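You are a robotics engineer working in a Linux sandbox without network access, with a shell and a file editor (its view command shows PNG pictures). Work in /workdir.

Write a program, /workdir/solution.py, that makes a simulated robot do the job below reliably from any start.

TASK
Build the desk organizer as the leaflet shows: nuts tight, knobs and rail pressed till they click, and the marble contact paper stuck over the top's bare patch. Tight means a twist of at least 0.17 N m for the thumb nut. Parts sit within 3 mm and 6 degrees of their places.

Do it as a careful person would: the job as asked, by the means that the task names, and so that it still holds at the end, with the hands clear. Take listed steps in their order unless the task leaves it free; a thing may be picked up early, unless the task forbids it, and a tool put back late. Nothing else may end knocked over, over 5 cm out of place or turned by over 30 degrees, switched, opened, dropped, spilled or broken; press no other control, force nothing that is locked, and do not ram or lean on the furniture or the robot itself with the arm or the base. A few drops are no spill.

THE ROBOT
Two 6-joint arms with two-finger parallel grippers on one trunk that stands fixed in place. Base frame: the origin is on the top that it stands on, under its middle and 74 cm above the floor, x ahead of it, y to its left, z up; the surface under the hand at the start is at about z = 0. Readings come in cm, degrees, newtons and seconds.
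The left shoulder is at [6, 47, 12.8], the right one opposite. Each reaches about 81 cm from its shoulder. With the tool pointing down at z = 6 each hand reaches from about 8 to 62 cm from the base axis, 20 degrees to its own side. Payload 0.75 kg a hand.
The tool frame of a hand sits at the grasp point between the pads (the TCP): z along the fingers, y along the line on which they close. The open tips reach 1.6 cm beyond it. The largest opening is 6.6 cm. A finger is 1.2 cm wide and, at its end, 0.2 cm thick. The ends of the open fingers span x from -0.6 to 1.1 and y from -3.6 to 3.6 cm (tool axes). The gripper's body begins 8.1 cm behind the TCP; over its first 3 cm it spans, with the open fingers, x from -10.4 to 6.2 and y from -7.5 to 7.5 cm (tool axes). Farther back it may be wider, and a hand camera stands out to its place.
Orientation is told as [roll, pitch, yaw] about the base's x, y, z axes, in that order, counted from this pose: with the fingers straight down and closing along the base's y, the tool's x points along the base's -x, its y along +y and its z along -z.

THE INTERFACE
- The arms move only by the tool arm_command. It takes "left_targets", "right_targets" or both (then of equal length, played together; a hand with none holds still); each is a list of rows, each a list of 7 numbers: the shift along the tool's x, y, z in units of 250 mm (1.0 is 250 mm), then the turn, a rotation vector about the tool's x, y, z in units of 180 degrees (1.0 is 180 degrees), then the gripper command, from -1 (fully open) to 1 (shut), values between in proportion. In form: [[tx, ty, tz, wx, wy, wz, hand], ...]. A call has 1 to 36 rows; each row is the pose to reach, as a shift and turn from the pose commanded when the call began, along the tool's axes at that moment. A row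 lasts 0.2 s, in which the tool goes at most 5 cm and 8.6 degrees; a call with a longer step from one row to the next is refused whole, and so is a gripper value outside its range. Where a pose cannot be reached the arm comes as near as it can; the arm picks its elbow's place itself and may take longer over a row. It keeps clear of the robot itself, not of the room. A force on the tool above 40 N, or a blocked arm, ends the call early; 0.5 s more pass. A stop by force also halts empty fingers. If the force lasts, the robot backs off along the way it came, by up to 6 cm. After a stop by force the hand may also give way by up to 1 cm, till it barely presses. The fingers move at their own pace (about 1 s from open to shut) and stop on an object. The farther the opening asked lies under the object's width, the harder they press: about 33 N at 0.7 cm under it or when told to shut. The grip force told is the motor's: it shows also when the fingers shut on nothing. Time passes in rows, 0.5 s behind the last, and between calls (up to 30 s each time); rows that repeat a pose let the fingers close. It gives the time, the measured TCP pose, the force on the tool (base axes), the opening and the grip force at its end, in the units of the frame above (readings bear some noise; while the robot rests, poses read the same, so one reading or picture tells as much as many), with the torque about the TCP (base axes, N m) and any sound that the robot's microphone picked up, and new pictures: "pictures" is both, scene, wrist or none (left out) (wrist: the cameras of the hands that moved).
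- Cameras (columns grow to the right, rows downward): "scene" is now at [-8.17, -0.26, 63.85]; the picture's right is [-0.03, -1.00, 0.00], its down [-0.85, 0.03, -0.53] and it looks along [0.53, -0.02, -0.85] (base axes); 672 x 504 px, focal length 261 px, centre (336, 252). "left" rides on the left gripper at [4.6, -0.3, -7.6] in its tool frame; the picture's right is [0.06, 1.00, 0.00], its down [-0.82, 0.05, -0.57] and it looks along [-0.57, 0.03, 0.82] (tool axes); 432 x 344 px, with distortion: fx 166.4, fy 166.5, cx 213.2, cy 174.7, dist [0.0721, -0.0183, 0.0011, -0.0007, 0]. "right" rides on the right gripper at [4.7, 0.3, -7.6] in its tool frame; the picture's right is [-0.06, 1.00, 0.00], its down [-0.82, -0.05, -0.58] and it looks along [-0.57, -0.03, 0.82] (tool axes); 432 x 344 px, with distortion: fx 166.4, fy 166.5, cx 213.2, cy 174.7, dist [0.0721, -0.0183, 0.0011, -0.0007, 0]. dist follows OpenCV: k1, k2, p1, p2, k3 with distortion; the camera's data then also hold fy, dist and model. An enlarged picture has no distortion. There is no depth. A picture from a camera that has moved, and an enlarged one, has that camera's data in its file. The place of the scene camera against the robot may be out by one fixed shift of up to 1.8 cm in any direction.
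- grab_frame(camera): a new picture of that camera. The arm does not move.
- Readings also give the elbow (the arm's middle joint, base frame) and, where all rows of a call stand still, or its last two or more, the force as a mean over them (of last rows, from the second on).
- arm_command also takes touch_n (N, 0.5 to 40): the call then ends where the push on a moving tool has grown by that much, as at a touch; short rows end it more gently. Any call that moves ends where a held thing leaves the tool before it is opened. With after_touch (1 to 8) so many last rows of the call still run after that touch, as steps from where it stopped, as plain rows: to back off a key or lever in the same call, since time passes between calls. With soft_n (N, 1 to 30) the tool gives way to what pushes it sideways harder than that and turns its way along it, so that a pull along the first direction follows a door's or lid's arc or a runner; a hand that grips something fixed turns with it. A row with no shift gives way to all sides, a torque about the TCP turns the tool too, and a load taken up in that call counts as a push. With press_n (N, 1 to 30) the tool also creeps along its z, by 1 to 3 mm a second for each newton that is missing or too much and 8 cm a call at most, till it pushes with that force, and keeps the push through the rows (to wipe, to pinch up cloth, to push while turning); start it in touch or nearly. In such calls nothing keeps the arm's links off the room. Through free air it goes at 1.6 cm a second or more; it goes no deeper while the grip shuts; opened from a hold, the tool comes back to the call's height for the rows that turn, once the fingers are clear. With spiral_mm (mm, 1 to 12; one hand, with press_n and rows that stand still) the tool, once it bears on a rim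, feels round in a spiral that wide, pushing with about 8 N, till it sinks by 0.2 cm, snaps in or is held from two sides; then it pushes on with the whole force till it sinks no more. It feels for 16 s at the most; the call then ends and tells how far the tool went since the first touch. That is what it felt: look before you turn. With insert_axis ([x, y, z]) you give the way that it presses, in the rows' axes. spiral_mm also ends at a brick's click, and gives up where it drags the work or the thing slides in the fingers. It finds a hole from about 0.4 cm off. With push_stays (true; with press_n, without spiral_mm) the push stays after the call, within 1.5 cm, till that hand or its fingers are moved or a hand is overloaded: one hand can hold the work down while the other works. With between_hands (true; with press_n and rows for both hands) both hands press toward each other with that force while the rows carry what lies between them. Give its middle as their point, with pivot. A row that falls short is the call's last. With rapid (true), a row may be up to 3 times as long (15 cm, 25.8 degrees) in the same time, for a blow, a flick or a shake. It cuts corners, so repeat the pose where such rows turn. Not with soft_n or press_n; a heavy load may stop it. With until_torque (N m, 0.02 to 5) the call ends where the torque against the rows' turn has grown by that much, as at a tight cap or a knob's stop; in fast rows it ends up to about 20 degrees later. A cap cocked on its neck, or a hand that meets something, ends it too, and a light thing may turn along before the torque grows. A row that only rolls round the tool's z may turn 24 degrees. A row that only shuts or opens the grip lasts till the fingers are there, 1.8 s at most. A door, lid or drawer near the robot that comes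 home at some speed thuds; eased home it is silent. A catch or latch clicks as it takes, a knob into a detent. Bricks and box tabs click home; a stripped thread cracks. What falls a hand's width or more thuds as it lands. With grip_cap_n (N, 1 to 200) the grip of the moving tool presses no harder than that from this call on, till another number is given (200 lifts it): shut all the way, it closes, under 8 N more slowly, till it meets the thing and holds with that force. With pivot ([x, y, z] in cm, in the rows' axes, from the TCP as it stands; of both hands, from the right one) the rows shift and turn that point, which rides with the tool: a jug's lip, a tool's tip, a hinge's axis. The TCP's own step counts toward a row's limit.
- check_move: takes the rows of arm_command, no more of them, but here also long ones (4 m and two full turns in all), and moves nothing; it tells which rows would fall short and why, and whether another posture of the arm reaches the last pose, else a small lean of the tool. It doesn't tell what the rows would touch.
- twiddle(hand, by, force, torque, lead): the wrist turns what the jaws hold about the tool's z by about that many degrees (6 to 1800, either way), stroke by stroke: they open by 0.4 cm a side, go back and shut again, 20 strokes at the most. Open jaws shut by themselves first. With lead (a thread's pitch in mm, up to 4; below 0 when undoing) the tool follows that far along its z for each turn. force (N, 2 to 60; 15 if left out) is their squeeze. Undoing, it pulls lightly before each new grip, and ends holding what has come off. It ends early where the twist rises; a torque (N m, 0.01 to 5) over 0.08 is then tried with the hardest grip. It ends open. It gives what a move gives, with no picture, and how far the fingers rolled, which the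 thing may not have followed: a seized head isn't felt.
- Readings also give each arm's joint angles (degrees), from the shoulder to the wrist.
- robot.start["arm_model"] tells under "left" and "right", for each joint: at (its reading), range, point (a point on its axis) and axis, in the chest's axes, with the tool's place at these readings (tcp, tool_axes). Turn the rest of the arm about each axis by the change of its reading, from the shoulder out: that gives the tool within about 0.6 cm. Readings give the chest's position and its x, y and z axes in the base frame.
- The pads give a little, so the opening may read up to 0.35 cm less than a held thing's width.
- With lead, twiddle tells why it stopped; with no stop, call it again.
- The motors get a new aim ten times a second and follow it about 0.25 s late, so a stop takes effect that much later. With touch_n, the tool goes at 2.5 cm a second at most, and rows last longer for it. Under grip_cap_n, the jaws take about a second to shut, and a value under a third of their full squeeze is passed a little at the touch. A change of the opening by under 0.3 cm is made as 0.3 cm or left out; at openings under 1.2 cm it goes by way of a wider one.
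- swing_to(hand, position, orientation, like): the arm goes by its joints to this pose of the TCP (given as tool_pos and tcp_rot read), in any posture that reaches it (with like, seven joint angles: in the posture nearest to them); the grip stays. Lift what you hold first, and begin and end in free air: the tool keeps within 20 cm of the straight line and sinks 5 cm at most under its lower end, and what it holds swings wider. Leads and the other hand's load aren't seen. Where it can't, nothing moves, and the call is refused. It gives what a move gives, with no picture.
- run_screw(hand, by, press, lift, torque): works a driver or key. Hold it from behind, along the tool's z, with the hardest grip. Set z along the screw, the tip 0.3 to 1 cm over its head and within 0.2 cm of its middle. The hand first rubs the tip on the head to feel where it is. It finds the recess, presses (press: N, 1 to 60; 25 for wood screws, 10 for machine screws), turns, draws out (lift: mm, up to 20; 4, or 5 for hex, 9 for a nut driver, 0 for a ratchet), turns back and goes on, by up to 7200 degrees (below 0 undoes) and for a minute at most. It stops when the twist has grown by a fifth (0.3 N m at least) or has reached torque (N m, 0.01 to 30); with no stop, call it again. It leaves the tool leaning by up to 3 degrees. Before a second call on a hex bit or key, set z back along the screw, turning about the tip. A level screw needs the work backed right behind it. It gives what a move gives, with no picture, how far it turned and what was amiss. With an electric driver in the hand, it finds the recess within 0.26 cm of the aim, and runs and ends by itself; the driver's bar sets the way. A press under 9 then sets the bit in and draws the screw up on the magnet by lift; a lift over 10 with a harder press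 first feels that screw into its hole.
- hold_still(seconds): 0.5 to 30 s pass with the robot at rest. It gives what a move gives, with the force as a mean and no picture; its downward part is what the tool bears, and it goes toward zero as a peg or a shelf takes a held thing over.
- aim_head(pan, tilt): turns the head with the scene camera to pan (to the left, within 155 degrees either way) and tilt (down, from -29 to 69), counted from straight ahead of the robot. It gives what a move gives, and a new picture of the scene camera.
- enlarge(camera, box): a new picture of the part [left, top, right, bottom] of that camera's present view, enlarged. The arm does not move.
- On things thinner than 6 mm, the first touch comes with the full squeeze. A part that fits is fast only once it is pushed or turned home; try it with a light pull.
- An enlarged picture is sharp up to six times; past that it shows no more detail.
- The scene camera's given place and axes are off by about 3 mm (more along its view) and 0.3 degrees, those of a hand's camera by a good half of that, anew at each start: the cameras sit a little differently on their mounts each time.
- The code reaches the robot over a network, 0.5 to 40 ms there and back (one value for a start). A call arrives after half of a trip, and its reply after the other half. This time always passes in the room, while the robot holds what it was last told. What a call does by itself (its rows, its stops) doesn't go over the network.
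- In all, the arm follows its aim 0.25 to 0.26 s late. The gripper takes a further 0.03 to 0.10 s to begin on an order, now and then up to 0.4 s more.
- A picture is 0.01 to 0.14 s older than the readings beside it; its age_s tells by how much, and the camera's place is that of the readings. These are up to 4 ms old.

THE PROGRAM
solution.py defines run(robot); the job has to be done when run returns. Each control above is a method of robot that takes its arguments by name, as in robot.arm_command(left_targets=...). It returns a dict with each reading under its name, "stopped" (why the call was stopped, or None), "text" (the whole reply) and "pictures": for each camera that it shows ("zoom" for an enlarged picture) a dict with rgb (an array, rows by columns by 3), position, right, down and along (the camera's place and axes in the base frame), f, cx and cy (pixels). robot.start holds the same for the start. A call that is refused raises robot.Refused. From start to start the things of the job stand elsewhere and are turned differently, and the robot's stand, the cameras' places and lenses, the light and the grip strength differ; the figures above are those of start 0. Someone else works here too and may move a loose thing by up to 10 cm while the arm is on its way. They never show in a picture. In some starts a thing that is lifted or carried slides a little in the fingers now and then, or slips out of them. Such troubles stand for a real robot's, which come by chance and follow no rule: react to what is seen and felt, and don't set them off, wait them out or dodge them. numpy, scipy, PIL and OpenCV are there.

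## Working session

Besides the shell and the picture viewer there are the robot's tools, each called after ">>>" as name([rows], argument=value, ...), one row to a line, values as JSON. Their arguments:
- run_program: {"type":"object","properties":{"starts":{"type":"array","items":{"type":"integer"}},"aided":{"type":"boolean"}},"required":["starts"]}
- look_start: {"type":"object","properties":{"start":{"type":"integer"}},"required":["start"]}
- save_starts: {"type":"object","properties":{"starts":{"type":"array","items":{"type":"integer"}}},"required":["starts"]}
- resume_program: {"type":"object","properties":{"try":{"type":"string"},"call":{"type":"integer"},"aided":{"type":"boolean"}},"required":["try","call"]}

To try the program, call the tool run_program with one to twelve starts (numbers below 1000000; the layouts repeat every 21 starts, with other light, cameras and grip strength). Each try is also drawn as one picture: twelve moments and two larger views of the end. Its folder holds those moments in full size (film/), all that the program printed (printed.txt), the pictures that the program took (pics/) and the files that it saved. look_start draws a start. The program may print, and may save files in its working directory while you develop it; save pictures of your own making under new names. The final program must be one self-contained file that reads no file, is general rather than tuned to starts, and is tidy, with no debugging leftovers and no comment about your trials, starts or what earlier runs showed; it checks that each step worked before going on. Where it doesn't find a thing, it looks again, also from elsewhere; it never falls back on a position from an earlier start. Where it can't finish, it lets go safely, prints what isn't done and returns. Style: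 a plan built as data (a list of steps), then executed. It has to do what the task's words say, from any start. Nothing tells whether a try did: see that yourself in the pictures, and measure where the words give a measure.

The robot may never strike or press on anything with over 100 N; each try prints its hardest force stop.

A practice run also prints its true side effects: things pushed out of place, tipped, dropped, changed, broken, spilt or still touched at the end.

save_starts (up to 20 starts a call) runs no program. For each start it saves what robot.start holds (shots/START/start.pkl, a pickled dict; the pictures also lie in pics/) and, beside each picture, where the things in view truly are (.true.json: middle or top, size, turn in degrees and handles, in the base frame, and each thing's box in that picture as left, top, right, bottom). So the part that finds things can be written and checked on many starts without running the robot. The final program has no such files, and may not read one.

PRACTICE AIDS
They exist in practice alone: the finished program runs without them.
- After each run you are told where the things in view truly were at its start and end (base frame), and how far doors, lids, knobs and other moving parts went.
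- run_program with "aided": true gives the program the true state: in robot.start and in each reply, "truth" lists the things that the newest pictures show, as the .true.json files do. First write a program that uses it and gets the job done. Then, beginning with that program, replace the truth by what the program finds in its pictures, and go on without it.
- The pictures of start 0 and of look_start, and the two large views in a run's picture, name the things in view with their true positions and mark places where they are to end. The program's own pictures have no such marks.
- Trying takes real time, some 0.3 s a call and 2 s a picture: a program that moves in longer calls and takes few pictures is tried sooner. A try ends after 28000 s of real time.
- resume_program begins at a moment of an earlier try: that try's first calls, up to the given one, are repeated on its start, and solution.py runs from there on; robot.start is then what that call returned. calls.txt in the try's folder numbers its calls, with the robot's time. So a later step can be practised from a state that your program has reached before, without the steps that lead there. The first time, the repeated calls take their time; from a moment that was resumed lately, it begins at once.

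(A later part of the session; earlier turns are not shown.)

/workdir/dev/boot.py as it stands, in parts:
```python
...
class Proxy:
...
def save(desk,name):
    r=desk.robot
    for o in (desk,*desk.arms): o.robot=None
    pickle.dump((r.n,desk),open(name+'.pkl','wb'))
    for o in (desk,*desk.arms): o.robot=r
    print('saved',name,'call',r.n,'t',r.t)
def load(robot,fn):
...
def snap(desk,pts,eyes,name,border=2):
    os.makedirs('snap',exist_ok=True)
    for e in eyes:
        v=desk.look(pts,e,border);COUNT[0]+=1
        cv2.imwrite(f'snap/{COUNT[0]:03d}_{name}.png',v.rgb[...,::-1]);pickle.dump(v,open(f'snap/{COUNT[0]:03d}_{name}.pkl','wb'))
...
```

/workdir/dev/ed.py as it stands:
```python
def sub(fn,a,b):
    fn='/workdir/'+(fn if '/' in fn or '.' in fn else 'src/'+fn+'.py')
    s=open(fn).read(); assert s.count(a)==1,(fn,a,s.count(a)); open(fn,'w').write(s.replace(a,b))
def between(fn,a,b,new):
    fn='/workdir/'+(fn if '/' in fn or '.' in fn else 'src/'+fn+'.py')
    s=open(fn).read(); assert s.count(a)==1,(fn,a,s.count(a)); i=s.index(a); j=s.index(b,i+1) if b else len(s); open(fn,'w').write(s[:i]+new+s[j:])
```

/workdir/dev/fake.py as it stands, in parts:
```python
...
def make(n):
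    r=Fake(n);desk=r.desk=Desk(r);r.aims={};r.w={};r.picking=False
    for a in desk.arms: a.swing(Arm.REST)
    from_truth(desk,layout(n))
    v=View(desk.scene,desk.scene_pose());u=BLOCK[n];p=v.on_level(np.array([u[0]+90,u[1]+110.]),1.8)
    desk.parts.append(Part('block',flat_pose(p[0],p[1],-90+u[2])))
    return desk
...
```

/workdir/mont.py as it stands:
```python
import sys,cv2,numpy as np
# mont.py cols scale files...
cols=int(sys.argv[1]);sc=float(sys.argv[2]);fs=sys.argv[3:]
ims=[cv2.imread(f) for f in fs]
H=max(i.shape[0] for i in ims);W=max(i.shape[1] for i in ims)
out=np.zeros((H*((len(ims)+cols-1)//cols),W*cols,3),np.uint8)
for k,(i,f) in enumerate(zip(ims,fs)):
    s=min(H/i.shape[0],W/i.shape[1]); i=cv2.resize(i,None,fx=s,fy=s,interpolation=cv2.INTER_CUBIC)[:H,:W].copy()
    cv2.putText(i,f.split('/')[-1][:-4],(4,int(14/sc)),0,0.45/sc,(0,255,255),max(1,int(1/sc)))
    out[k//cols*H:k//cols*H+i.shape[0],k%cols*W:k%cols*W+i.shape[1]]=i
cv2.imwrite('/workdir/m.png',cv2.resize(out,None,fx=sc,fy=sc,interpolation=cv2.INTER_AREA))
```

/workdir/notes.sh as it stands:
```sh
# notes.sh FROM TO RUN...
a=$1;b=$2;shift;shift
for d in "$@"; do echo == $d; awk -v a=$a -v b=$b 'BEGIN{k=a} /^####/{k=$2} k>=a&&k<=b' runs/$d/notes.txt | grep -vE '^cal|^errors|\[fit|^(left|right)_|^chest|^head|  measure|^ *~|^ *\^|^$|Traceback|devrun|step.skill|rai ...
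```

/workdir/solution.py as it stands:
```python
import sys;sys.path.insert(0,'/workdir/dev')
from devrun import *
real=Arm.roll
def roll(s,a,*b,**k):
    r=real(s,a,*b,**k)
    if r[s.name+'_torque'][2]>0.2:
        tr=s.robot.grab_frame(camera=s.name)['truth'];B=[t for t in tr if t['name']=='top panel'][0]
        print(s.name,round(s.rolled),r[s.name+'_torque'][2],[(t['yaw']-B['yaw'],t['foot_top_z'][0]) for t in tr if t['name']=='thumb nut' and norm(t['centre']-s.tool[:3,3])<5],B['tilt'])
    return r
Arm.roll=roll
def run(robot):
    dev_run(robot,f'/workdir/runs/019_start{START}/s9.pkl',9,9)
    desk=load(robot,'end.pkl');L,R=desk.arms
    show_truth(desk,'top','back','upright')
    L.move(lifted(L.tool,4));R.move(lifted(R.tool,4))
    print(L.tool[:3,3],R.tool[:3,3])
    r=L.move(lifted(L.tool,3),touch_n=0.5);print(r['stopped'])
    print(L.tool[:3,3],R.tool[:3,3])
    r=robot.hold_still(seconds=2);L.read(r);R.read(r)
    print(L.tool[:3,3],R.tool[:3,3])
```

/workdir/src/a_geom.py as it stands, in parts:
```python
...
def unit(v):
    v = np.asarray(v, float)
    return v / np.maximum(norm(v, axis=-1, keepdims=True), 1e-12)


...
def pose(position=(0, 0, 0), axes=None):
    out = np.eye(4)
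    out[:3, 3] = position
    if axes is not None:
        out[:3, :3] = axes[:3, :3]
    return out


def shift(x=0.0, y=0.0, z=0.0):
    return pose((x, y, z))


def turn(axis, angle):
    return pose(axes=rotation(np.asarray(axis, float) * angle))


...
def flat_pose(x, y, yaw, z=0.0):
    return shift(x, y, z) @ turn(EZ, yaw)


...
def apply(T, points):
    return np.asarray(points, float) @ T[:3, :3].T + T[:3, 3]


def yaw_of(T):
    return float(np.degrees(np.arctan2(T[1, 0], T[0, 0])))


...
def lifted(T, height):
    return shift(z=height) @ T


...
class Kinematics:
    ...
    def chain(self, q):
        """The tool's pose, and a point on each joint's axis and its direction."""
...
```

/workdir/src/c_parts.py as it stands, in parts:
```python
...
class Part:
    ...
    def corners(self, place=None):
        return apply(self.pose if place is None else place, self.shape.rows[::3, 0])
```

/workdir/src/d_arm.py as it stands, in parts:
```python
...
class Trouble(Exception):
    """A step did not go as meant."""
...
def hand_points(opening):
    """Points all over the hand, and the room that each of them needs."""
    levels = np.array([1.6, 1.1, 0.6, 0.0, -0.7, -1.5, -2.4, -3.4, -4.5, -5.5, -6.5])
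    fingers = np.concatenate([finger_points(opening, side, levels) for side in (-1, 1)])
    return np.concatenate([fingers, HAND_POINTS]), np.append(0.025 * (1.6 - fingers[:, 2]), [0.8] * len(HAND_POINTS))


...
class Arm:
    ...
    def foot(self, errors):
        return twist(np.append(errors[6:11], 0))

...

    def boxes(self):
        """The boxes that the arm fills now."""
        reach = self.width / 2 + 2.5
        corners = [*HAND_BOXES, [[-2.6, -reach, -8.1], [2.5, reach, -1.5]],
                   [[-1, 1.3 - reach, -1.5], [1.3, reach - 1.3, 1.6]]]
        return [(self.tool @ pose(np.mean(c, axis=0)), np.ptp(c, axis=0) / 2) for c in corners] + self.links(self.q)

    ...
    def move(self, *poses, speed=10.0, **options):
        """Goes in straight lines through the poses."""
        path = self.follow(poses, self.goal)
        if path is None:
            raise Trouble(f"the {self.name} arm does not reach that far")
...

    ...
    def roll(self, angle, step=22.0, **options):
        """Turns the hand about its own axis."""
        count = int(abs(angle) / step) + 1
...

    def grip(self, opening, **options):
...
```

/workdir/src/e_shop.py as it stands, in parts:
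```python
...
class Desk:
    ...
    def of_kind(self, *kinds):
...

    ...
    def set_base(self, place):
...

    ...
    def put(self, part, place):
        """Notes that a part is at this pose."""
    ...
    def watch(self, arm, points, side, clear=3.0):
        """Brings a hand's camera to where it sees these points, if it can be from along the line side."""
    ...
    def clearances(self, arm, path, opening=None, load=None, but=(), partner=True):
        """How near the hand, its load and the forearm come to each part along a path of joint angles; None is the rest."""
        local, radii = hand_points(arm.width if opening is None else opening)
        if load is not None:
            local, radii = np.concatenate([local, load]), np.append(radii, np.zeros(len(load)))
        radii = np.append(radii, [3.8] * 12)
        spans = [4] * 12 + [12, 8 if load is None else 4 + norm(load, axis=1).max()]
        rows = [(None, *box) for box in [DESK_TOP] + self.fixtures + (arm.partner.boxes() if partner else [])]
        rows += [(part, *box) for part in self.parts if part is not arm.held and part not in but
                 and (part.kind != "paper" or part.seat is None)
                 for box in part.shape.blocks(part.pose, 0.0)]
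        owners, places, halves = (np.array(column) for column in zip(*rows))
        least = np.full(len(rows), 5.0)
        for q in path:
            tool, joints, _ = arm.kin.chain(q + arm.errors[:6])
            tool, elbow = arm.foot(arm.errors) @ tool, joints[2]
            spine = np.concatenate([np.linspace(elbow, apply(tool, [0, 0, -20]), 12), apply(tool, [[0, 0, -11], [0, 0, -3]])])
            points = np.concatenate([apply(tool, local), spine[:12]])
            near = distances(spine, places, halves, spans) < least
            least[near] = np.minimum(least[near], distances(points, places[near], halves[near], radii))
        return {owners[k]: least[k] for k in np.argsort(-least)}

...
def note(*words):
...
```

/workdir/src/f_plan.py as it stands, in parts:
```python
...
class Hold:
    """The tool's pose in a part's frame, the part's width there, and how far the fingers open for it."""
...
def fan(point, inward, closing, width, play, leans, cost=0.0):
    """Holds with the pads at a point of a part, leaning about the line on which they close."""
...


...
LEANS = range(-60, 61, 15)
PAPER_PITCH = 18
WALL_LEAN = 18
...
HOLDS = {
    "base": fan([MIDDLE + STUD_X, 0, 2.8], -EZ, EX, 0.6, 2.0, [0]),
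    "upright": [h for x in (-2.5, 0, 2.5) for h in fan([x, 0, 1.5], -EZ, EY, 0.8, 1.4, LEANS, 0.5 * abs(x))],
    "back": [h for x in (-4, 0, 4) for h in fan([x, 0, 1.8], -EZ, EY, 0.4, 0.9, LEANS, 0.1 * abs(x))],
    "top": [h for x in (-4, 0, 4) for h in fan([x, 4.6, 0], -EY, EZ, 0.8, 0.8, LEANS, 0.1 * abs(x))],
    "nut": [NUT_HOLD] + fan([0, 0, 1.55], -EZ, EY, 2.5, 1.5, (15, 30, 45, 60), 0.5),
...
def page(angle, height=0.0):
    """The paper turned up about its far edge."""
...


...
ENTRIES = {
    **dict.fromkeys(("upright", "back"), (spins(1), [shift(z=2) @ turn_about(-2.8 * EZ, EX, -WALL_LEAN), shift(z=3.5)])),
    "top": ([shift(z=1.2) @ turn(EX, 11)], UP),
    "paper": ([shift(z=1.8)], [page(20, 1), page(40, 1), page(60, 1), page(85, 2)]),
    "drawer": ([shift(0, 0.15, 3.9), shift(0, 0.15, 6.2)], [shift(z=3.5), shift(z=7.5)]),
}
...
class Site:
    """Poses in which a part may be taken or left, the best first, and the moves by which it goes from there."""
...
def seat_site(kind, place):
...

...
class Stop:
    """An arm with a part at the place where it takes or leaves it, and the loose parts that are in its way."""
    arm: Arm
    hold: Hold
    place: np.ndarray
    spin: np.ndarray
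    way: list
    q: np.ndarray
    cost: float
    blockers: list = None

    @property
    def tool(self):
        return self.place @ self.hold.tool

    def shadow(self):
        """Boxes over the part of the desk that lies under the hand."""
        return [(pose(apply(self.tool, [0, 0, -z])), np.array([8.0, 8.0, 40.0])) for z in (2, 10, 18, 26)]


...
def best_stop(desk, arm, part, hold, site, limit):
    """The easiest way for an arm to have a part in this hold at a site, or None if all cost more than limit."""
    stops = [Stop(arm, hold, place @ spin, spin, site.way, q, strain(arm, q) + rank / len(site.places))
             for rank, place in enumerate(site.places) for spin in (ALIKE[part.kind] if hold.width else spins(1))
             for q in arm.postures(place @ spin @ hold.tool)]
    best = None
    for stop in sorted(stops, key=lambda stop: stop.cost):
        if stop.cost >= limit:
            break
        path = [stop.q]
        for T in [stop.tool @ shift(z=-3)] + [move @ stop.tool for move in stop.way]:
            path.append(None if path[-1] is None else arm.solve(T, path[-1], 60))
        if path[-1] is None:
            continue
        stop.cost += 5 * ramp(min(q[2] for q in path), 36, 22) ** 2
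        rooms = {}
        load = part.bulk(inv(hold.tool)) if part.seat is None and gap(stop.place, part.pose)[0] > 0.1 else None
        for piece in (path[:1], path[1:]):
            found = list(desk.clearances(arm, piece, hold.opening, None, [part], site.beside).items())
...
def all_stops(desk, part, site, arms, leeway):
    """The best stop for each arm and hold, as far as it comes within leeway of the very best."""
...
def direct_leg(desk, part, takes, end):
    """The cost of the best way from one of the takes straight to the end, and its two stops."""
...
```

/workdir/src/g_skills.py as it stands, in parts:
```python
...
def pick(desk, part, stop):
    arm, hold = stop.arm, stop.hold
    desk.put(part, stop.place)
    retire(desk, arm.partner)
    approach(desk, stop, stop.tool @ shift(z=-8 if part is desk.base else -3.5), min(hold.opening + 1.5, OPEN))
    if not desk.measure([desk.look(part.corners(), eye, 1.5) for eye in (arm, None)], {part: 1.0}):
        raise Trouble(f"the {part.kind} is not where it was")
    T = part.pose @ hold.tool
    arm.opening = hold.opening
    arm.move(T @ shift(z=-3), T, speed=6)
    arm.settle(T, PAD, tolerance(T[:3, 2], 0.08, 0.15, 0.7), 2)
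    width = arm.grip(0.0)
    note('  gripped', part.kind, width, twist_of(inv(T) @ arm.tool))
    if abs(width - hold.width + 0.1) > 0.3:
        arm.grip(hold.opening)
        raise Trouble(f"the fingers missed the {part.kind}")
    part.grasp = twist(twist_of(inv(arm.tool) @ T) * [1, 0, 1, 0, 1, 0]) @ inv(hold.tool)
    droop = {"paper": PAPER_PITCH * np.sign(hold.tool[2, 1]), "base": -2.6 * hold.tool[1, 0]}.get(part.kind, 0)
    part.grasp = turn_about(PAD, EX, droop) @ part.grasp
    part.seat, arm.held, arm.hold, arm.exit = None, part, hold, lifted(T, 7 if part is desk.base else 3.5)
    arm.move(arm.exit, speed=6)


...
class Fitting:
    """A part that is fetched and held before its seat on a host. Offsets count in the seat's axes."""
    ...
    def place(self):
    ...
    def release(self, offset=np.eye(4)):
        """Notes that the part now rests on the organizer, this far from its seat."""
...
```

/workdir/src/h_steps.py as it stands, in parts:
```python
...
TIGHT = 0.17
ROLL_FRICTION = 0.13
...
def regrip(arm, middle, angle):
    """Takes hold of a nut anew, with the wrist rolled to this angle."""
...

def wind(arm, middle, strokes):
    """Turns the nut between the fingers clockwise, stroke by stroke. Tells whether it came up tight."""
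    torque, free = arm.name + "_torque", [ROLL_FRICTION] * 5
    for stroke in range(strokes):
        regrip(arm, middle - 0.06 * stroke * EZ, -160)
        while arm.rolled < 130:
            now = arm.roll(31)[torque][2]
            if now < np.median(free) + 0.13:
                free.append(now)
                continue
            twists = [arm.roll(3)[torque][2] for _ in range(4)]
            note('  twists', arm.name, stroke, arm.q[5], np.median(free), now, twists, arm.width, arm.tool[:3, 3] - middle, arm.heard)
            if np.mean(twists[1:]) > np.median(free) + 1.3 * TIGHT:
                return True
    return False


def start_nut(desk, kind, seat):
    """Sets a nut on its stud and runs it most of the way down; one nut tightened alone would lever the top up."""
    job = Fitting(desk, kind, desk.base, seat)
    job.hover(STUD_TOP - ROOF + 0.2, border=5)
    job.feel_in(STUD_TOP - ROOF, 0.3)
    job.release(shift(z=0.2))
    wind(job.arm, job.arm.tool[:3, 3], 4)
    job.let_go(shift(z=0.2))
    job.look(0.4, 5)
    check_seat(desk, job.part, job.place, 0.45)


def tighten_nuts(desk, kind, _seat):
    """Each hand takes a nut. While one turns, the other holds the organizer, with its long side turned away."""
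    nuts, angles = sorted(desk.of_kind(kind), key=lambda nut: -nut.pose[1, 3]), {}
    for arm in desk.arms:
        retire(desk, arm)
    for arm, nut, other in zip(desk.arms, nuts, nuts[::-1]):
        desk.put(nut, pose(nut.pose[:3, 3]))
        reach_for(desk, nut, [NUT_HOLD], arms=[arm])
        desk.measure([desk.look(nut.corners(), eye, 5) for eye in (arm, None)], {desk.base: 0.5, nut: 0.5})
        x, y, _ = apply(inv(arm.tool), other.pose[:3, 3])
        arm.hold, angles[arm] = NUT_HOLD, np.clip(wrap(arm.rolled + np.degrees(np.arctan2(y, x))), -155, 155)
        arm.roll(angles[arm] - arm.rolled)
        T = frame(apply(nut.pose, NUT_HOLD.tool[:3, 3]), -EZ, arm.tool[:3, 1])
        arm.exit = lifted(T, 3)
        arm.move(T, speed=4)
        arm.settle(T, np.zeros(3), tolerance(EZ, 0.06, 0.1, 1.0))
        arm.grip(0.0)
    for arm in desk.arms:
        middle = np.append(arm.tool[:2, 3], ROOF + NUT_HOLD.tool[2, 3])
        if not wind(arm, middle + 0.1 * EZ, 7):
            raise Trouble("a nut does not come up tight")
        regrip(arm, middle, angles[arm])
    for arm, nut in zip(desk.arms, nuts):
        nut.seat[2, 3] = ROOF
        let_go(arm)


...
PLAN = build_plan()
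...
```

```bash
cd /workdir; sh notes.sh 9 9 025_start0
```

```text
== 025_start0
#### 9 tighten the nuts call 315 t 0
reach nut left .22 [51.63 15.63 94.33 -.35 71.07 -7.17] []
reach nut right .25 [55.31 26.18 77.13 4.89 75.61 -6.8] []
 twists left 3 86.71 .12 .36 [.36, .39, .46, .45] 2.35 [.06 .08 -.11] 
 twists right 2 -24.81 .18 .31 [.33, .33, .32, .35] 2.35 [-.15 -.14 -.21] 
 twists right 2 49.34 .18 .34 [.29, .31, .31, .32] 2.35 [-.2 -.1 -.23] 
 twists right 2 92.03 .18 .43 [.41, .37, .42, .36] 2.35 [-.21 -.1 -.24] 
 twists right 2 134.58 .18 .43 [.39, .39, .48, .53] 2.35 [-.2 -.04 -.25] 
 TRUE nut [-13.61 -.03 8.4] yaw 95 tilt 0 [7.4, 9.5]
 TRUE nut [6.8 -.04 8.4] yaw 89 tilt 0 [7.4, 9.5]
 TRUE upright [4.59 -.46 3.8] yaw -90 tilt 0 [1.0, 6.6]
 TRUE upright [-11.42 -.4 3.8] yaw -90 tilt 0 [1.0, 6.6]
 TRUE upright [-3.42 -.48 3.8] yaw 90 tilt 0 [1.0, 6.6]
 TRUE back [-3.33 4.92 3.8] yaw 0 tilt 0 [1.0, 6.6]
 TRUE top [-3.4 .02 7.] yaw 0 tilt 0 [6.6, 7.4]
```

```bash
cd /workdir/dev; cat > /tmp/e.py <<'E'
from ed import *
between('h_steps','def wind(','def start_nut','''def wind(arm, strokes):
    """Turns the nut between the fingers clockwise, in short bites once it resists. Tells whether it came up tight."""
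    middle, free, bites = arm.tool[:3, 3].copy(), [ROLL_FRICTION] * 5, []
    for _ in range(strokes):
        regrip(arm, middle, 90 * (len(bites) % 2) - 160)
        middle[2] = max(middle[2] - 0.07, ROOF + NUT_HOLD.tool[2, 3] - 0.1)
        if bites:
            middle[:2] = arm.tool[:2, 3]
        while arm.rolled < 125:
            torque = arm.roll(39.5)[arm.name + "_torque"][2]
            if torque > np.median(free) + 0.7 * TIGHT:
                bites.append(torque - np.median(free))
                note('  bite', arm.name, arm.rolled, np.median(free), bites[-1], arm.width, arm.tool[:3, 3] - middle, arm.heard)
                break
            free = [*free, torque][:13]
        if np.greater(bites, 1.15 * TIGHT).sum() >= 6:
            return True
    return False


''')
sub('h_steps','wind(job.arm, job.arm.tool[:3, 3], 4)','wind(job.arm, 4)')
sub('h_steps','''        middle = np.append(arm.tool[:2, 3], ROOF + NUT_HOLD.tool[2, 3])
        if not wind(arm, middle + 0.1 * EZ, 7):
            raise Trouble("a nut does not come up tight")
        regrip(arm, middle, angles[arm])
''','''        middle = np.append(arm.tool[:2, 3], ROOF + NUT_HOLD.tool[2, 3])
        if not wind(arm, 25):
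            raise Trouble("a nut does not come up tight")
        regrip(arm, middle, angles[arm])
''')
E
PYTHONPATH=. python3 /tmp/e.py; cat why.py; python3 - <<'E'
from fake import *
for n in range(20):
    d=make(n);p=d.of_kind('paper')[0]
    st=all_stops(d,p,Site([p.pose]),d.arms,9)
    yaw=lambda s: round(np.degrees(np.arctan2(-s.hold.tool[0,2],s.hold.tool[1,2])))
    print(n,p.pose[:2,3].round(),round(yaw_of(p.pose)),'base',d.base.pose[:2,3].round(),round(yaw_of(d.base.pose)),' '.join(sorted({f"{s.arm.name[0]}{yaw(s)}{'+' if s.hold.tool[2,1]>0 else '-'}" for s in st})))
E
```

```text
from fake import *
import collections
def why(desk,part,site,arms=None,short=False):
    for arm in arms or desk.arms:
        out=[]
        for i,hold in enumerate(site.holds or HOLDS[part.kind]):
            r='.'
            for place in site.places:
              for spin in ALIKE[part.kind]:
                T=place@spin@hold.tool
                for q in arm.postures(T):
                    bad=[(o.kind[:3] if o else 'FIX') for o,v in desk.clearances(arm,[q],hold.opening,None,[part],False).items() if v<.1]
                    r='+'.join(bad) or 'path'
            s=best_stop(desk,arm,part,hold,site,20)
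            out.append(f'{s.cost:.0f}' if s else r)
        if set(out)!={'.'}: print('  ',arm.name[0],dict(collections.Counter(out)) if short else ' '.join(out))
def S(P,offs=(np.eye(4),),way=UP,holds=None): return Site([P@o for o in offs],[P@m@inv(P) for m in way],holds)
if __name__=='__main__':
  edge=np.array([0,3.7,0]);raised=lambda a,h:shift(z=h)@turn_about(edge,EX,-a)
  for n in map(int,sys.argv[2:]):
    desk=make(n);B=desk.base.pose;k=sys.argv[1];p=desk.of_kind(k)[0];print(n,p.pose[:2,3],round(yaw_of(p.pose)),B[:2,3])
    desk.parts=[q for q in desk.parts if q.kind not in('upright','back')]
    if k!='top': desk.put(desk.of_kind('top')[0],B@shift(MIDDLE,0,7))
    why(desk,p,Site([p.pose]))
    why(desk,p,{'paper':S(B@shift(MIDDLE,-1,7.4),[shift(z=1.8)],[raised(25,1),raised(55,3)]),'top':S(B@shift(MIDDLE,0,7),[shift(z=1.2)@turn(EX,11)]),'rail':S(B@shift(MIDDLE,4.6,6.7))}[k],{'paper':[desk.right],'top':[desk.left]}.get(k))
0 [ 36. -27.] -98 base [32.  1.] -87 r-15+ r-15- r-30+ r-30- r-45+ r-45- r-60+ r-60- r0+ r0- r15+ r15- r30+ r30- r60+ r60-
1 [ 37. -23.] -96 base [23.  3.] -12 l-30+ l-30- l-45+ l-45- l-60+ l-60- r-15+ r-15- r-30+ r-30- r-45+ r-45- r-60+ r-60- r0+ r0- r15+ r15- r30+ r30- r45+ r45- r60+ r60-
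2 [ 34. -26.] -89 base [27.  2.] -90 l-60+ r-15+ r-15- r-30+ r-30- r-45+ r-45- r-60+ r-60- r0+ r0- r15+ r15- r60+ r60-
3 [ 27. -34.] -93 base [32. -2.] -88 r-15+ r-15- r-30+ r-30- r-45+ r-45- r-60+ r-60- r0-
4 [ 36. -37.] -92 base [ 32. -11.] -90 r-15- r-30+ r-30- r-45+ r-45- r-60+ r-60- r0- r60+
5 [ 41. -38.] -88 base [ 32. -10.] -95 r-15+ r-15- r-30+ r-30- r-45+ r-45- r-60- r0- r30+ r45+ r45- r60+ r60-
6 [ 37. -33.] -95 base [32. -6.] 94 r-15+ r-15- r-30+ r-30- r-45+ r-60+ r0+ r0- r15+ r15- r60+ r60-
7 [ 25. -34.] -102 base [28. -2.] -91 r-15+ r-15- r-30+ r-30- r-45+ r-45- r-60+ r-60- r0- r15-
8 [ 31. -28.] -62 base [33.  0.] -94 r-15- r-30+ r-30- r-45+ r-45- r-60+ r-60- r45+ r60+ r60-
9 [ 44. -26.] -87 base [25.  4.] -106 l-60+ l-60- r-15+ r-15- r-30+ r-30- r-45+ r-45- r-60+ r-60- r0+ r0- r15+ r15- r30+ r30- r45+ r45- r60+ r60-
10 [ 38. -26.] -86 base [30.  1.] -89 r-15+ r-15- r-30+ r-30- r-45+ r-45- r-60+ r-60- r0+ r0- r15+ r15- r30+ r30- r45+ r45- r60+ r60-
11 [ 38. -29.] -90 base [17. 11.] -90 r-15+ r-15- r-30+ r-30- r-45+ r-45- r-60+ r-60- r0+ r0- r15+ r15- r45+ r45- r60+ r60-
12 [ 38. -28.] -87 base [34.  4.] -90 l-60+ l-60- r-15+ r-15- r-30+ r-30- r-45+ r-45- r-60+ r-60- r0+ r0- r15+ r15- r45+ r45- r60+ r60-
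13 [ 39. -29.] -81 base [28.  2.] -90 r-15+ r-15- r-30+ r-30- r-45+ r-45- r-60+ r-60- r0+ r0- r30+ r30- r45+ r45- r60+ r60-
14 [ 40. -32.] -74 base [31. -4.] -90 r-15+ r-15- r-30+ r-30- r-45+ r-45- r-60+ r-60- r30+ r30- r45+ r45- r60+ r60-
15 [ 38. -29.] -98 base [26. -4.] -90 r-15+ r-15- r-30+ r-30- r-45+ r0+ r0- r15+ r15- r30- r60+ r60-
16 [ 26. -31.] -75 base [23.  1.] 86 r-15- r-30+ r-30- r-45+ r-45- r-60+ r-60- r0- r60+
17 [ 40. -28.] -108 base [21.  0.] 102 r-15+ r-15- r-30+ r-30- r-45+ r-45- r-60+ r-60- r0+ r0- r15+ r15- r30+ r30- r45+ r45- r60+ r60-
18 [ 35. -28.] -103 base [23.  6.] -129 l-30- l-45+ l-45- l-60+ l-60- r-15+ r-15- r-30+ r-30- r-45+ r-45- r-60+ r-60- r0+ r0- r15+ r15- r30+ r30-
19 [ 39. -27.] -75 base [32.  1.] -91 r-15+ r-15- r-30+ r-30- r-45+ r-45- r-60+ r-60- r0+ r0- r30+ r30- r45+ r45- r60+ r60-
```

```bash
cd /workdir/dev; cat > /tmp/e.py <<'E'
from ed import *
sub('f_plan','''    blockers: list = None
''','''    blockers: list = None
    path: list = None
''')
sub('f_plan','''        """Boxes over the part of the desk that lies under the hand."""
        return [(pose(apply(self.tool, [0, 0, -z])), np.array([8.0, 8.0, 40.0])) for z in (2, 10, 18, 26)]
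''','''        """Boxes over the part of the desk that the arm comes close to."""
        points = np.concatenate([self.arm.body(q, hand_points(OPEN)[0])[0] for q in self.path])
        cells = np.unique((points[points[:, 2] < 15, :2] / 4).round(), axis=0)
        return [(shift(*cell), np.array([5.0, 5.0, 40.0])) for cell in 4 * cells]
''')
sub('f_plan','        path = [stop.q]\n','        path = stop.path = [stop.q]\n')
sub('e_shop','''            tool, joints, _ = arm.kin.chain(q + arm.errors[:6])
            tool, elbow = arm.foot(arm.errors) @ tool, joints[2]
            spine = np.concatenate([np.linspace(elbow, apply(tool, [0, 0, -20]), 12), apply(tool, [[0, 0, -11], [0, 0, -3]])])
            points = np.concatenate([apply(tool, local), spine[:12]])
''','''            points, spine = arm.body(q, local)
''')
sub('d_arm','    def boxes(self):','''    def body(self, q, local):
        """These points of the hand and twelve along the forearm, in a posture; and a few along the middle of both."""
        tool, joints, _ = self.kin.chain(q + self.errors[:6])
        tool = self.foot(self.errors) @ tool
        forearm = np.linspace(joints[2], apply(tool, [0, 0, -20]), 12)
        return np.vstack([apply(tool, local), forearm]), np.vstack([forearm, apply(tool, [[0, 0, -11], [0, 0, -3]])])

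    def boxes(self):''')
E
PYTHONPATH=. python3 /tmp/e.py; nproc; python3 - <<'E'
from fake import *
import f_plan
def holds(pitch): return [Hold(shift(x, -2.8) @ turn(EZ, yaw) @ turn(EX, -pitch) @ h.tool, 0.3, 1.4, 0.3 * abs(x) + (yaw / 45) ** 2) for x in (0,) for yaw in LEANS for h in fan([0, 0, 0], EY, EZ, 0, 0, [0])]
for n in range(20):
    d=make(n);p=d.of_kind('paper')[0];B=d.base.pose
    if abs(yaw_of(B)+90)>20 or B[0,3]<20: B=flat_pose(28,0,-90);d.set_base(B)
    d.parts=[q for q in d.parts if q.kind in('base','paper','stand','block','rack','top')];d.put(d.of_kind('top')[0],B@TOP_SEAT)
    out=[]
    for pitch in (18,30,45):
        HOLDS['paper']=holds(pitch)
        f_plan.ENTRIES['paper']=([shift(z=1.8 if pitch<20 else .8)],[page(20,1),page(88-pitch,3)])
        c,t,l=direct_leg(d,p,all_stops(d,p,Site([p.pose]),d.arms,9),seat_site('paper',B@shift(MIDDLE,PATCH_Y,ROOF)))
        out.append(f"{c:5.1f} {t and round(np.degrees(np.arctan2(-t.hold.tool[0,2],t.hold.tool[1,2])))}")
    print(n,' | '.join(out))
E
```

```text
2
0  25.0 None |  25.0 None |  25.0 None
1  25.0 None |  25.0 None |  25.0 None
2  25.0 None |  25.0 None |  25.0 None
3  25.0 None |  25.0 None |  25.0 None
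4   3.1 -15 |  25.0 None |  25.0 None
5   2.9 -15 |  25.0 None |  25.0 None
6  25.0 None |  25.0 None |  25.0 None
7  25.0 None |  25.0 None |  25.0 None
8  25.0 None |  25.0 None |  25.0 None
9  25.0 None |  25.0 None |  25.0 None
10  25.0 None |  25.0 None |  25.0 None
11  25.0 None |  25.0 None |  25.0 None
12  25.0 None |  25.0 None |  25.0 None
13  25.0 None |  25.0 None |  25.0 None
14  25.0 None |  25.0 None |  25.0 None
15  25.0 None |  25.0 None |  25.0 None
16  25.0 None |  25.0 None |  25.0 None
17  25.0 None |  25.0 None |  25.0 None
18  25.0 None |  25.0 None |  25.0 None
19  25.0 None |  25.0 None |  25.0 None
```

```bash
cd /workdir; ls runs/01[678]_start0/snap runs/01[678]_start0/fits | tr '\n' ' '; for r in 016 017 018; do cat runs/${r}_start0/solution.py | tail -2; done
```

```text
runs/016_start0/fits: 001.jpg 002.jpg 003.jpg 004.jpg 005.jpg 006.jpg 007.jpg 008.jpg 009.jpg 010.jpg 011.jpg 012.jpg  runs/016_start0/snap: 013_fail7.pkl 013_fail7.png  runs/017_start0/fits: 001.jpg 002.jpg 003.jpg 004.jpg 005.jpg 006.jpg 007.jpg 008.jpg 009.jpg 010.jpg 011.jpg 012.jpg  runs/017_start0/snap: 013_fail7.pkl 013_fail7.png  runs/018_start0/fits: 001.jpg 002.jpg 003.jpg 004.jpg 005.jpg 006.jpg 007.jpg 008.jpg 009.jpg 010.jpg 012.jpg 013.jpg 015.jpg 016.jpg 017.jpg 018.jpg 019.jpg 020.jpg 021.jpg 022.jpg 024.jpg 025.jpg  runs/018_start0/snap: 011_fail8.pkl 011_fail8.png 014_fail9.pkl 014_fail9.png 023_fail10.pkl 023_fail10.png 026_fail11.pkl 026_fail11.png 027_fail12.pkl 027_fail12.png 028_fail13.pkl 028_fail13.png 029_fail14.pkl 029_fail14.png 030_fail15.pkl 030_fail15.png 031_fail16.pkl 031_fail16.png 032_fail17.pkl 032_fail17.png 033_fail18.pkl 033_fail18.png 034_fail19.pkl 034_fail19.png 035_fail20.pkl 035_fail20.png     k={0:6,13:7}[START]
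    dev_run(robot,f'/workdir/runs/014_start{START}/s{k}.pkl',7)
    k={0:6,13:7}[START]
    dev_run(robot,f'/workdir/runs/014_start{START}/s{k}.pkl',7)
    k={0:6,13:7}[START]
    dev_run(robot,f'/workdir/runs/014_start{START}/s{k}.pkl',7,stop=None)
```

```bash
cd /workdir/dev; cat > /tmp/p.py <<'E'
from fake import *
import f_plan
def holds(pitch): return [Hold(shift(x, -2.8) @ turn(EZ, yaw) @ turn(EX, -pitch) @ h.tool, 0.3, 1.4, 0.3 * abs(x) + (yaw / 45) ** 2) for x in (0,) for yaw in LEANS for h in fan([0, 0, 0], EY, EZ, 0, 0, [0])]
for n in range(20):
    d=make(n);p=d.of_kind('paper')[0];B=d.base.pose
    if abs(yaw_of(B)+90)>20 or B[0,3]<20: B=flat_pose(28,0,-90);d.set_base(B)
    d.parts=[q for q in d.parts if q.kind in('base','paper','stand','block','rack','top')];d.put(d.of_kind('top')[0],B@TOP_SEAT)
    out=[]
    for pitch,up in ((18,85),(18,60),(18,30),(30,60),(45,45)):
        HOLDS['paper']=holds(pitch)
        f_plan.ENTRIES['paper']=([shift(z=1.8)],[page(up*k/4,1) for k in (1,2,3,4)])
        c,t,l=direct_leg(d,p,all_stops(d,p,Site([p.pose]),d.arms,9),seat_site('paper',B@shift(MIDDLE,PATCH_Y,ROOF)))
        out.append(f"{c:5.1f} {t and round(np.degrees(np.arctan2(-t.hold.tool[0,2],t.hold.tool[1,2])))}")
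    print(n,' | '.join(out))
E
PYTHONPATH=. python3 /tmp/p.py; cd ..; python3 mont.py 3 0.7 runs/018_start0/fits/01[5-8].jpg runs/018_start0/snap/023*png runs/018_start0/snap/026*png
```

```text
Traceback (most recent call last):
  File "/tmp/p.py", line 1, in <module>
    from fake import *
  File "/workdir/dev/fake.py", line 3, in <module>
    from boot import *
  File "/workdir/dev/boot.py", line 3, in <module>
    from util import *
  File "/workdir/dev/util.py", line 2, in <module>
    from h_steps import *
  File "/workdir/src/h_steps.py", line 1, in <module>
    from g_skills import *
  File "/workdir/src/g_skills.py", line 1, in <module>
    from f_plan import *
  File "/workdir/src/f_plan.py", line 1, in <module>
    from e_shop import *
  File "/workdir/src/e_shop.py", line 1, in <module>
    from d_arm import *
  File "/workdir/src/d_arm.py", line 1, in <module>
    from c_parts import *
  File "/workdir/src/c_parts.py", line 1, in <module>
    from b_vision import *
  File "/workdir/src/b_vision.py", line 1, in <module>
    from a_geom import *
  File "/workdir/src/a_geom.py", line 7, in <module>
    import cv2
ModuleNotFoundError: No module named 'cv2'
```

View /workdir/m.png

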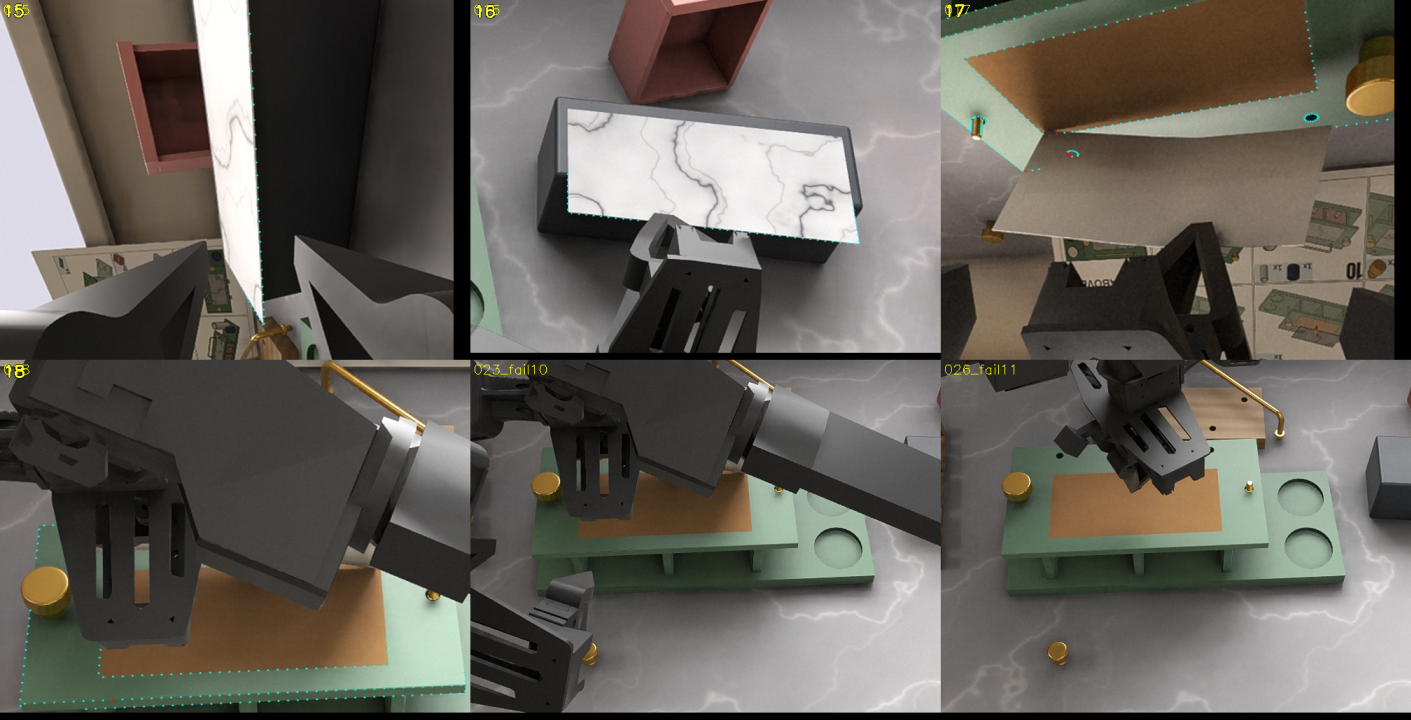

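```bash
cd /workdir/dev; python3 - < /tmp/p.py
```

```text
0   5.6 30 |   3.0 15 |   2.2 0 |   2.7 15 |   2.8 15
1   3.7 30 |   3.7 30 |   3.7 30 |   3.4 30 |   2.4 0
2  25.0 None |  25.0 None |  25.0 None |  25.0 None |   2.8 15
3  25.0 None |  25.0 None |   2.4 -15 |  25.0 None |  25.0 None
4  25.0 None |   2.9 -30 |   2.9 -30 |   2.5 -15 |   2.6 0
5   4.6 45 |   2.9 -15 |   2.9 -15 |   2.6 -15 |   2.7 -15
6  25.0 None |  25.0 None |   3.4 -15 |   6.7 0 |   2.4 0
7  25.0 None |  25.0 None |   2.5 -15 |   2.1 0 |   2.3 0
8  25.0 None |  25.0 None |   4.6 45 |   5.8 60 |   4.1 45
9  25.0 None |  25.0 None |  25.0 None |   3.7 15 |   4.0 15
10  25.0 None |   4.8 45 |   2.9 -15 |   2.8 15 |   3.5 15
11  25.0 None |  25.0 None |   3.4 -15 |   3.9 15 |   2.4 0
12  25.0 None |   4.2 15 |   2.7 0 |   3.8 45 |   4.4 60
13  25.0 None |   4.7 45 |   4.7 45 |   3.2 30 |   4.2 45
14   4.0 30 |   4.0 30 |   2.9 -15 |   3.4 30 |   4.0 30
15   3.7 15 |   3.7 15 |   3.3 15 |   2.9 15 |   2.4 0
16  25.0 None |  25.0 None |   3.7 -15 |  25.0 None |   3.4 0
17   3.7 30 |   3.7 30 |   3.8 -15 |   3.5 15 |   2.3 0
18   4.0 30 |   4.0 30 |   3.2 -15 |   3.5 15 |   2.4 0
19   3.8 30 |   3.8 30 |   2.6 0 |   2.8 15 |   4.1 45
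```

```bash
cd /workdir/dev; cat > /tmp/e.py <<'E'
from ed import *
sub('f_plan','PAPER_PITCH = 18','PAPER_PITCH = 30')
sub('f_plan','[page(20, 1), page(40, 1), page(60, 1), page(85, 2)]','[page(15, 1), page(30, 1), page(45, 1), page(60, 2)]')
E
python3 - < /tmp/e.py; cd ..; cat > solution.py <<'E'
import sys;sys.path.insert(0,'/workdir/dev')
from devrun import *
def run(robot):
    desk=load(robot,'/workdir/runs/025_start0/end.pkl');L,R=desk.arms
    step=PLAN[10]
    job = Fitting(desk, 'paper', desk.of_kind("top")[0], inv(TOP_SEAT) @ step.seat)
    arm = job.arm
    def tell(name):
        tr=desk.robot.grab_frame(camera='left')['truth'];B=[t for t in tr if t['name']=='top panel'][0];B=flat_pose(*B['centre'][:2],B['yaw'])
        print(name,desk.robot.n,[(apply(inv(B),t['centre']).round(1).tolist(),round(t['yaw']-yaw_of(B)),t['tilt'],t['foot_top_z'],t['size']) for t in tr if 'paper' in t['name']],arm.width)
        snap(desk,job.focus,[job.helper],name,3)
    arm.move(job.tool(page(60, 2.5)), rest=2)
    job.watch(job.part.corners(page(30, 0.5)), job.place[:3, 0])
    save(desk,'held');desk.robot=None;L.robot=R.robot=None;pickle.dump(job,open('job.pkl','wb'));desk.robot=L.robot=R.robot=Proxy(robot,pickle.load(open('held.pkl','rb'))[0])
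    tell('60')
    for a,h in ((30,3),(30,1),(30,0),(30,2),(30,0),(15,0)):
        arm.move(job.tool(page(a,h)),speed=3,rest=2);tell(f'{a}_{h}')
    flat = job.place @ arm.hold.tool
    arm.move(lifted(flat,0.8),speed=3,rest=2);tell('flat')
    job.release();arm.grip(0.8);tell('open')
    arm.move(pose(-3.5 * unit(arm.tool[:3, 2] * [1, 1, 0])) @ arm.tool, speed=3,rest=2);tell('away')
E
```

```text
(no output)
```

>>> resume_program(try="025_start0", call=484, aided=true)

```text
start 0: the program crashed; ended at 577 s after 9 calls; force stops 0; side effects: org film is still touched; picture: runs/026_start0/film.png
truly, at the start (base frame, cm): organizer base middle [32.0, 0.7, 4.2], turned -87.0 degrees; short upright middle [27.4, 40.1, 3.6], turned -81.0 degrees; short upright middle [29.4, 27.7, 3.6], turned -81.0 degrees; short upright middle [32.9, 34.6, 3.6], turned -81.0 degrees; back panel middle [37.5, 35.4, 3.6], turned -81.0 degrees; top panel middle [42.0, 36.1, 6.6], turned -81.0 degrees; little drawer middle [48.3, -28.7, 4.9], turned 103.0 degrees; little drawer middle [32.0, -45.2, 4.9], turned -179.0 degrees; tall cup middle [16.0, -27.1, 4.5], turned -104.0 degrees; short cup middle [8.9, -7.8, 2.3], turned -84.0 degrees; marble contact paper middle [35.8, -26.8, 6.0], turned -98.0 degrees; thumb nut middle [22.2, -8.1, 1.1], turned 173.0 degrees; thumb nut middle [63.0, -26.9, 1.1], turned 103.0 degrees; drawer knob middle [53.0, 30.0, 1.3], turned 25.0 degrees; drawer knob middle [19.3, 10.4, 1.3], turned 72.0 degrees; brass rail middle [49.3, -5.3, 2.1], turned 46.0 degrees
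truly, at the end (base frame, cm): organizer base middle [32.1, 0.5, 4.2], turned -88.0 degrees; short upright middle [31.8, -4.1, 3.8], turned -178.0 degrees; short upright middle [31.3, 11.9, 3.8], turned -178.0 degrees; top panel middle [32.0, 3.9, 7.0], turned -88.0 degrees; little drawer middle [48.3, -28.7, 4.9], turned 103.0 degrees; little drawer middle [32.0, -45.2, 4.9], turned -179.0 degrees; tall cup middle [16.0, -27.1, 4.5], turned -104.0 degrees; short cup middle [8.9, -7.8, 2.3], turned -84.0 degrees; marble contact paper middle [35.8, -26.8, 6.1], turned -98.0 degrees; thumb nut middle [31.6, 14.1, 8.4], turned 7.0 degrees; thumb nut middle [32.3, -6.3, 8.4], turned 1.0 degrees; drawer knob middle [53.0, 30.0, 1.3], turned 25.0 degrees; drawer knob middle [19.3, 10.4, 1.3], turned 72.0 degrees; brass rail middle [49.3, -5.3, 2.1], turned 46.0 degrees; peeling block middle [37.6, -27.1, 3.0], turned -98.0 degrees; fittings block middle [46.6, 0.3, 0.9], turned -90.0 degrees
Traceback (most recent call last):
  File "solution.py", line 6, in run
    job = Fitting(desk, 'paper', desk.of_kind("top")[0], inv(TOP_SEAT) @ step.seat)
  File "/workdir/src/g_skills.py", line 149, in __init__
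    self.part, self.stop = fetch(desk, kind, site)
                           ~~~~~^^^^^^^^^^^^^^^^^^
  File "/workdir/src/g_skills.py", line 103, in fetch
    pick(desk, part, take)
    ~~~~^^^^^^^^^^^^^^^^^^
  File "/workdir/src/g_skills.py", line 37, in pick
    raise Trouble(f"the fingers missed the {part.kind}")
d_arm.Trouble: the fingers missed the paper
```

```bash
cd /workdir; sh notes.sh 0 99 026_start0; python3 mont.py 4 0.8 runs/026_start0/snap/*png
```

```text
== 026_start0
leg paper True right 4.84 1.9 [43.72 -3.44 155.92 16.53 -33.83 -98.92] [75.17 23.05 103.89 -94.07 24.42 22.53] []
 gripped paper 1.12 [.25 -.22 .06 .85 .49 .93]
[ WARN:0@0.014] global loadsave.cpp:275 findDecoder imread_('runs/026_start0/snap/*png'): can't open/read file: check file path/integrity
Traceback (most recent call last):
  File "/workdir/mont.py", line 5, in <module>
    H=max(i.shape[0] for i in ims);W=max(i.shape[1] for i in ims)
  File "/workdir/mont.py", line 5, in <genexpr>
    H=max(i.shape[0] for i in ims);W=max(i.shape[1] for i in ims)
          ^^^^^^^
AttributeError: 'NoneType' object has no attribute 'shape'
```

View /workdir/m.png

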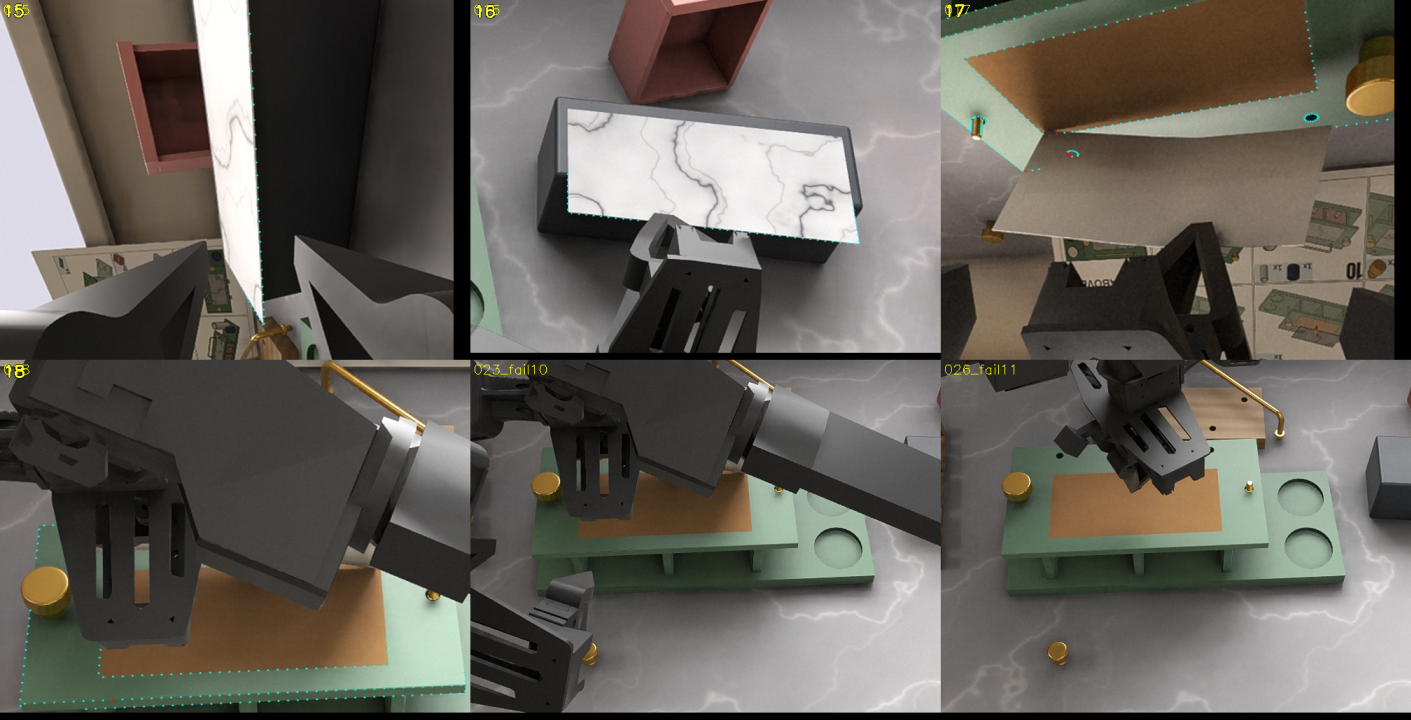

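```bash
cd /workdir/dev; cat > /tmp/e.py <<'E'
from ed import *
sub('g_skills','if abs(width - hold.width + 0.1) > 0.3:','if abs(width - hold.width + 0.1) > 0.3 and part.kind != "paper":')
E
python3 - < /tmp/e.py
```

```text
(no output)
```

>>> resume_program(try="025_start0", call=484, aided=true)

```text
start 0: the program ran to its end; ended at 605 s after 41 calls; force stops 0; side effects: film block tipped; org film is still touched; picture: runs/027_start0/film.png
truly, at the start (base frame, cm): organizer base middle [32.0, 0.7, 4.2], turned -87.0 degrees; short upright middle [27.4, 40.1, 3.6], turned -81.0 degrees; short upright middle [29.4, 27.7, 3.6], turned -81.0 degrees; short upright middle [32.9, 34.6, 3.6], turned -81.0 degrees; back panel middle [37.5, 35.4, 3.6], turned -81.0 degrees; top panel middle [42.0, 36.1, 6.6], turned -81.0 degrees; little drawer middle [48.3, -28.7, 4.9], turned 103.0 degrees; little drawer middle [32.0, -45.2, 4.9], turned -179.0 degrees; tall cup middle [16.0, -27.1, 4.5], turned -104.0 degrees; short cup middle [8.9, -7.8, 2.3], turned -84.0 degrees; marble contact paper middle [35.8, -26.8, 6.0], turned -98.0 degrees; thumb nut middle [22.2, -8.1, 1.1], turned 173.0 degrees; thumb nut middle [63.0, -26.9, 1.1], turned 103.0 degrees; drawer knob middle [53.0, 30.0, 1.3], turned 25.0 degrees; drawer knob middle [19.3, 10.4, 1.3], turned 72.0 degrees; brass rail middle [49.3, -5.3, 2.1], turned 46.0 degrees
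truly, at the end (base frame, cm): organizer base middle [27.1, 9.3, 4.2], turned -84.0 degrees; short upright middle [27.1, 4.6, 3.8], turned -174.0 degrees; short upright middle [25.5, 20.6, 3.8], turned -174.0 degrees; short upright middle [26.3, 12.6, 3.8], turned 6.0 degrees; back panel middle [31.6, 13.1, 3.8], turned -84.0 degrees; top panel middle [26.8, 12.7, 7.0], turned -84.0 degrees; little drawer middle [48.3, -28.7, 4.9], turned 103.0 degrees; little drawer middle [32.0, -45.2, 4.9], turned -179.0 degrees; tall cup middle [16.0, -27.1, 4.5], turned -104.0 degrees; short cup middle [8.9, -7.8, 2.3], turned -84.0 degrees; marble contact paper middle [29.6, 6.7, 8.2], turned -14.0 degrees; thumb nut middle [25.7, 22.8, 8.4], turned 11.0 degrees; thumb nut middle [27.8, 2.5, 8.4], turned 5.0 degrees; drawer knob middle [53.0, 30.0, 1.3], turned 25.0 degrees; drawer knob middle [19.3, 10.4, 1.3], turned 72.0 degrees; brass rail middle [50.3, -4.1, 2.0], turned 41.0 degrees
saved held call 496 t 586.9
60 497 [([7.6, 4.8, 11.4], 10, 65, [4.7, 18.0], [15.6, 7.4, 0.0])] 0.03
30_3 500 [([7.5, 4.2, 11.1], 24, 38, [6.9, 15.3], [15.6, 7.4, 0.0])] 0.03
30_1 503 [([7.6, 4.6, 9.8], 26, 35, [6.3, 13.3], [15.6, 7.4, 0.0])] 0.03
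30_0 506 [([7.7, 4.9, 9.0], 27, 33, [5.8, 12.2], [15.6, 7.4, 0.0])] 0.03
30_2 509 [([7.8, 4.6, 10.2], 26, 35, [6.6, 13.8], [15.6, 7.4, 0.0])] 0.03
30_0 512 [([7.5, 4.7, 9.0], 28, 33, [5.8, 12.2], [15.6, 7.4, 0.0])] 0.03
15_0 515 [([7.3, 4.3, 8.4], 32, 18, [6.8, 10.0], [15.6, 7.4, 0.0])] 0.03
flat 518 [([7.4, 4.2, 8.4], 30, 21, [6.8, 10.0], [15.6, 7.4, 0.0])] 0.15
open 521 [([7.4, 4.1, 8.3], 31, 19, [6.9, 9.7], [15.6, 7.4, 0.0])] 0.72
away 524 [([6.3, 2.2, 8.2], 70, 6, [6.4, 10.0], [15.6, 7.4, 0.0])] 0.75
```

```bash
cd /workdir; sh notes.sh 0 99 027_start0; rm m.png; python3 mont.py 4 0.8 runs/027_start0/snap/*png
```

```text
== 027_start0
leg paper True right 4.84 1.9 [43.72 -3.44 155.92 16.53 -33.83 -98.92] [75.17 23.05 103.89 -94.07 24.42 22.53] []
 gripped paper 1.12 [.18 -.21 .08 .76 .44 1.01]
```

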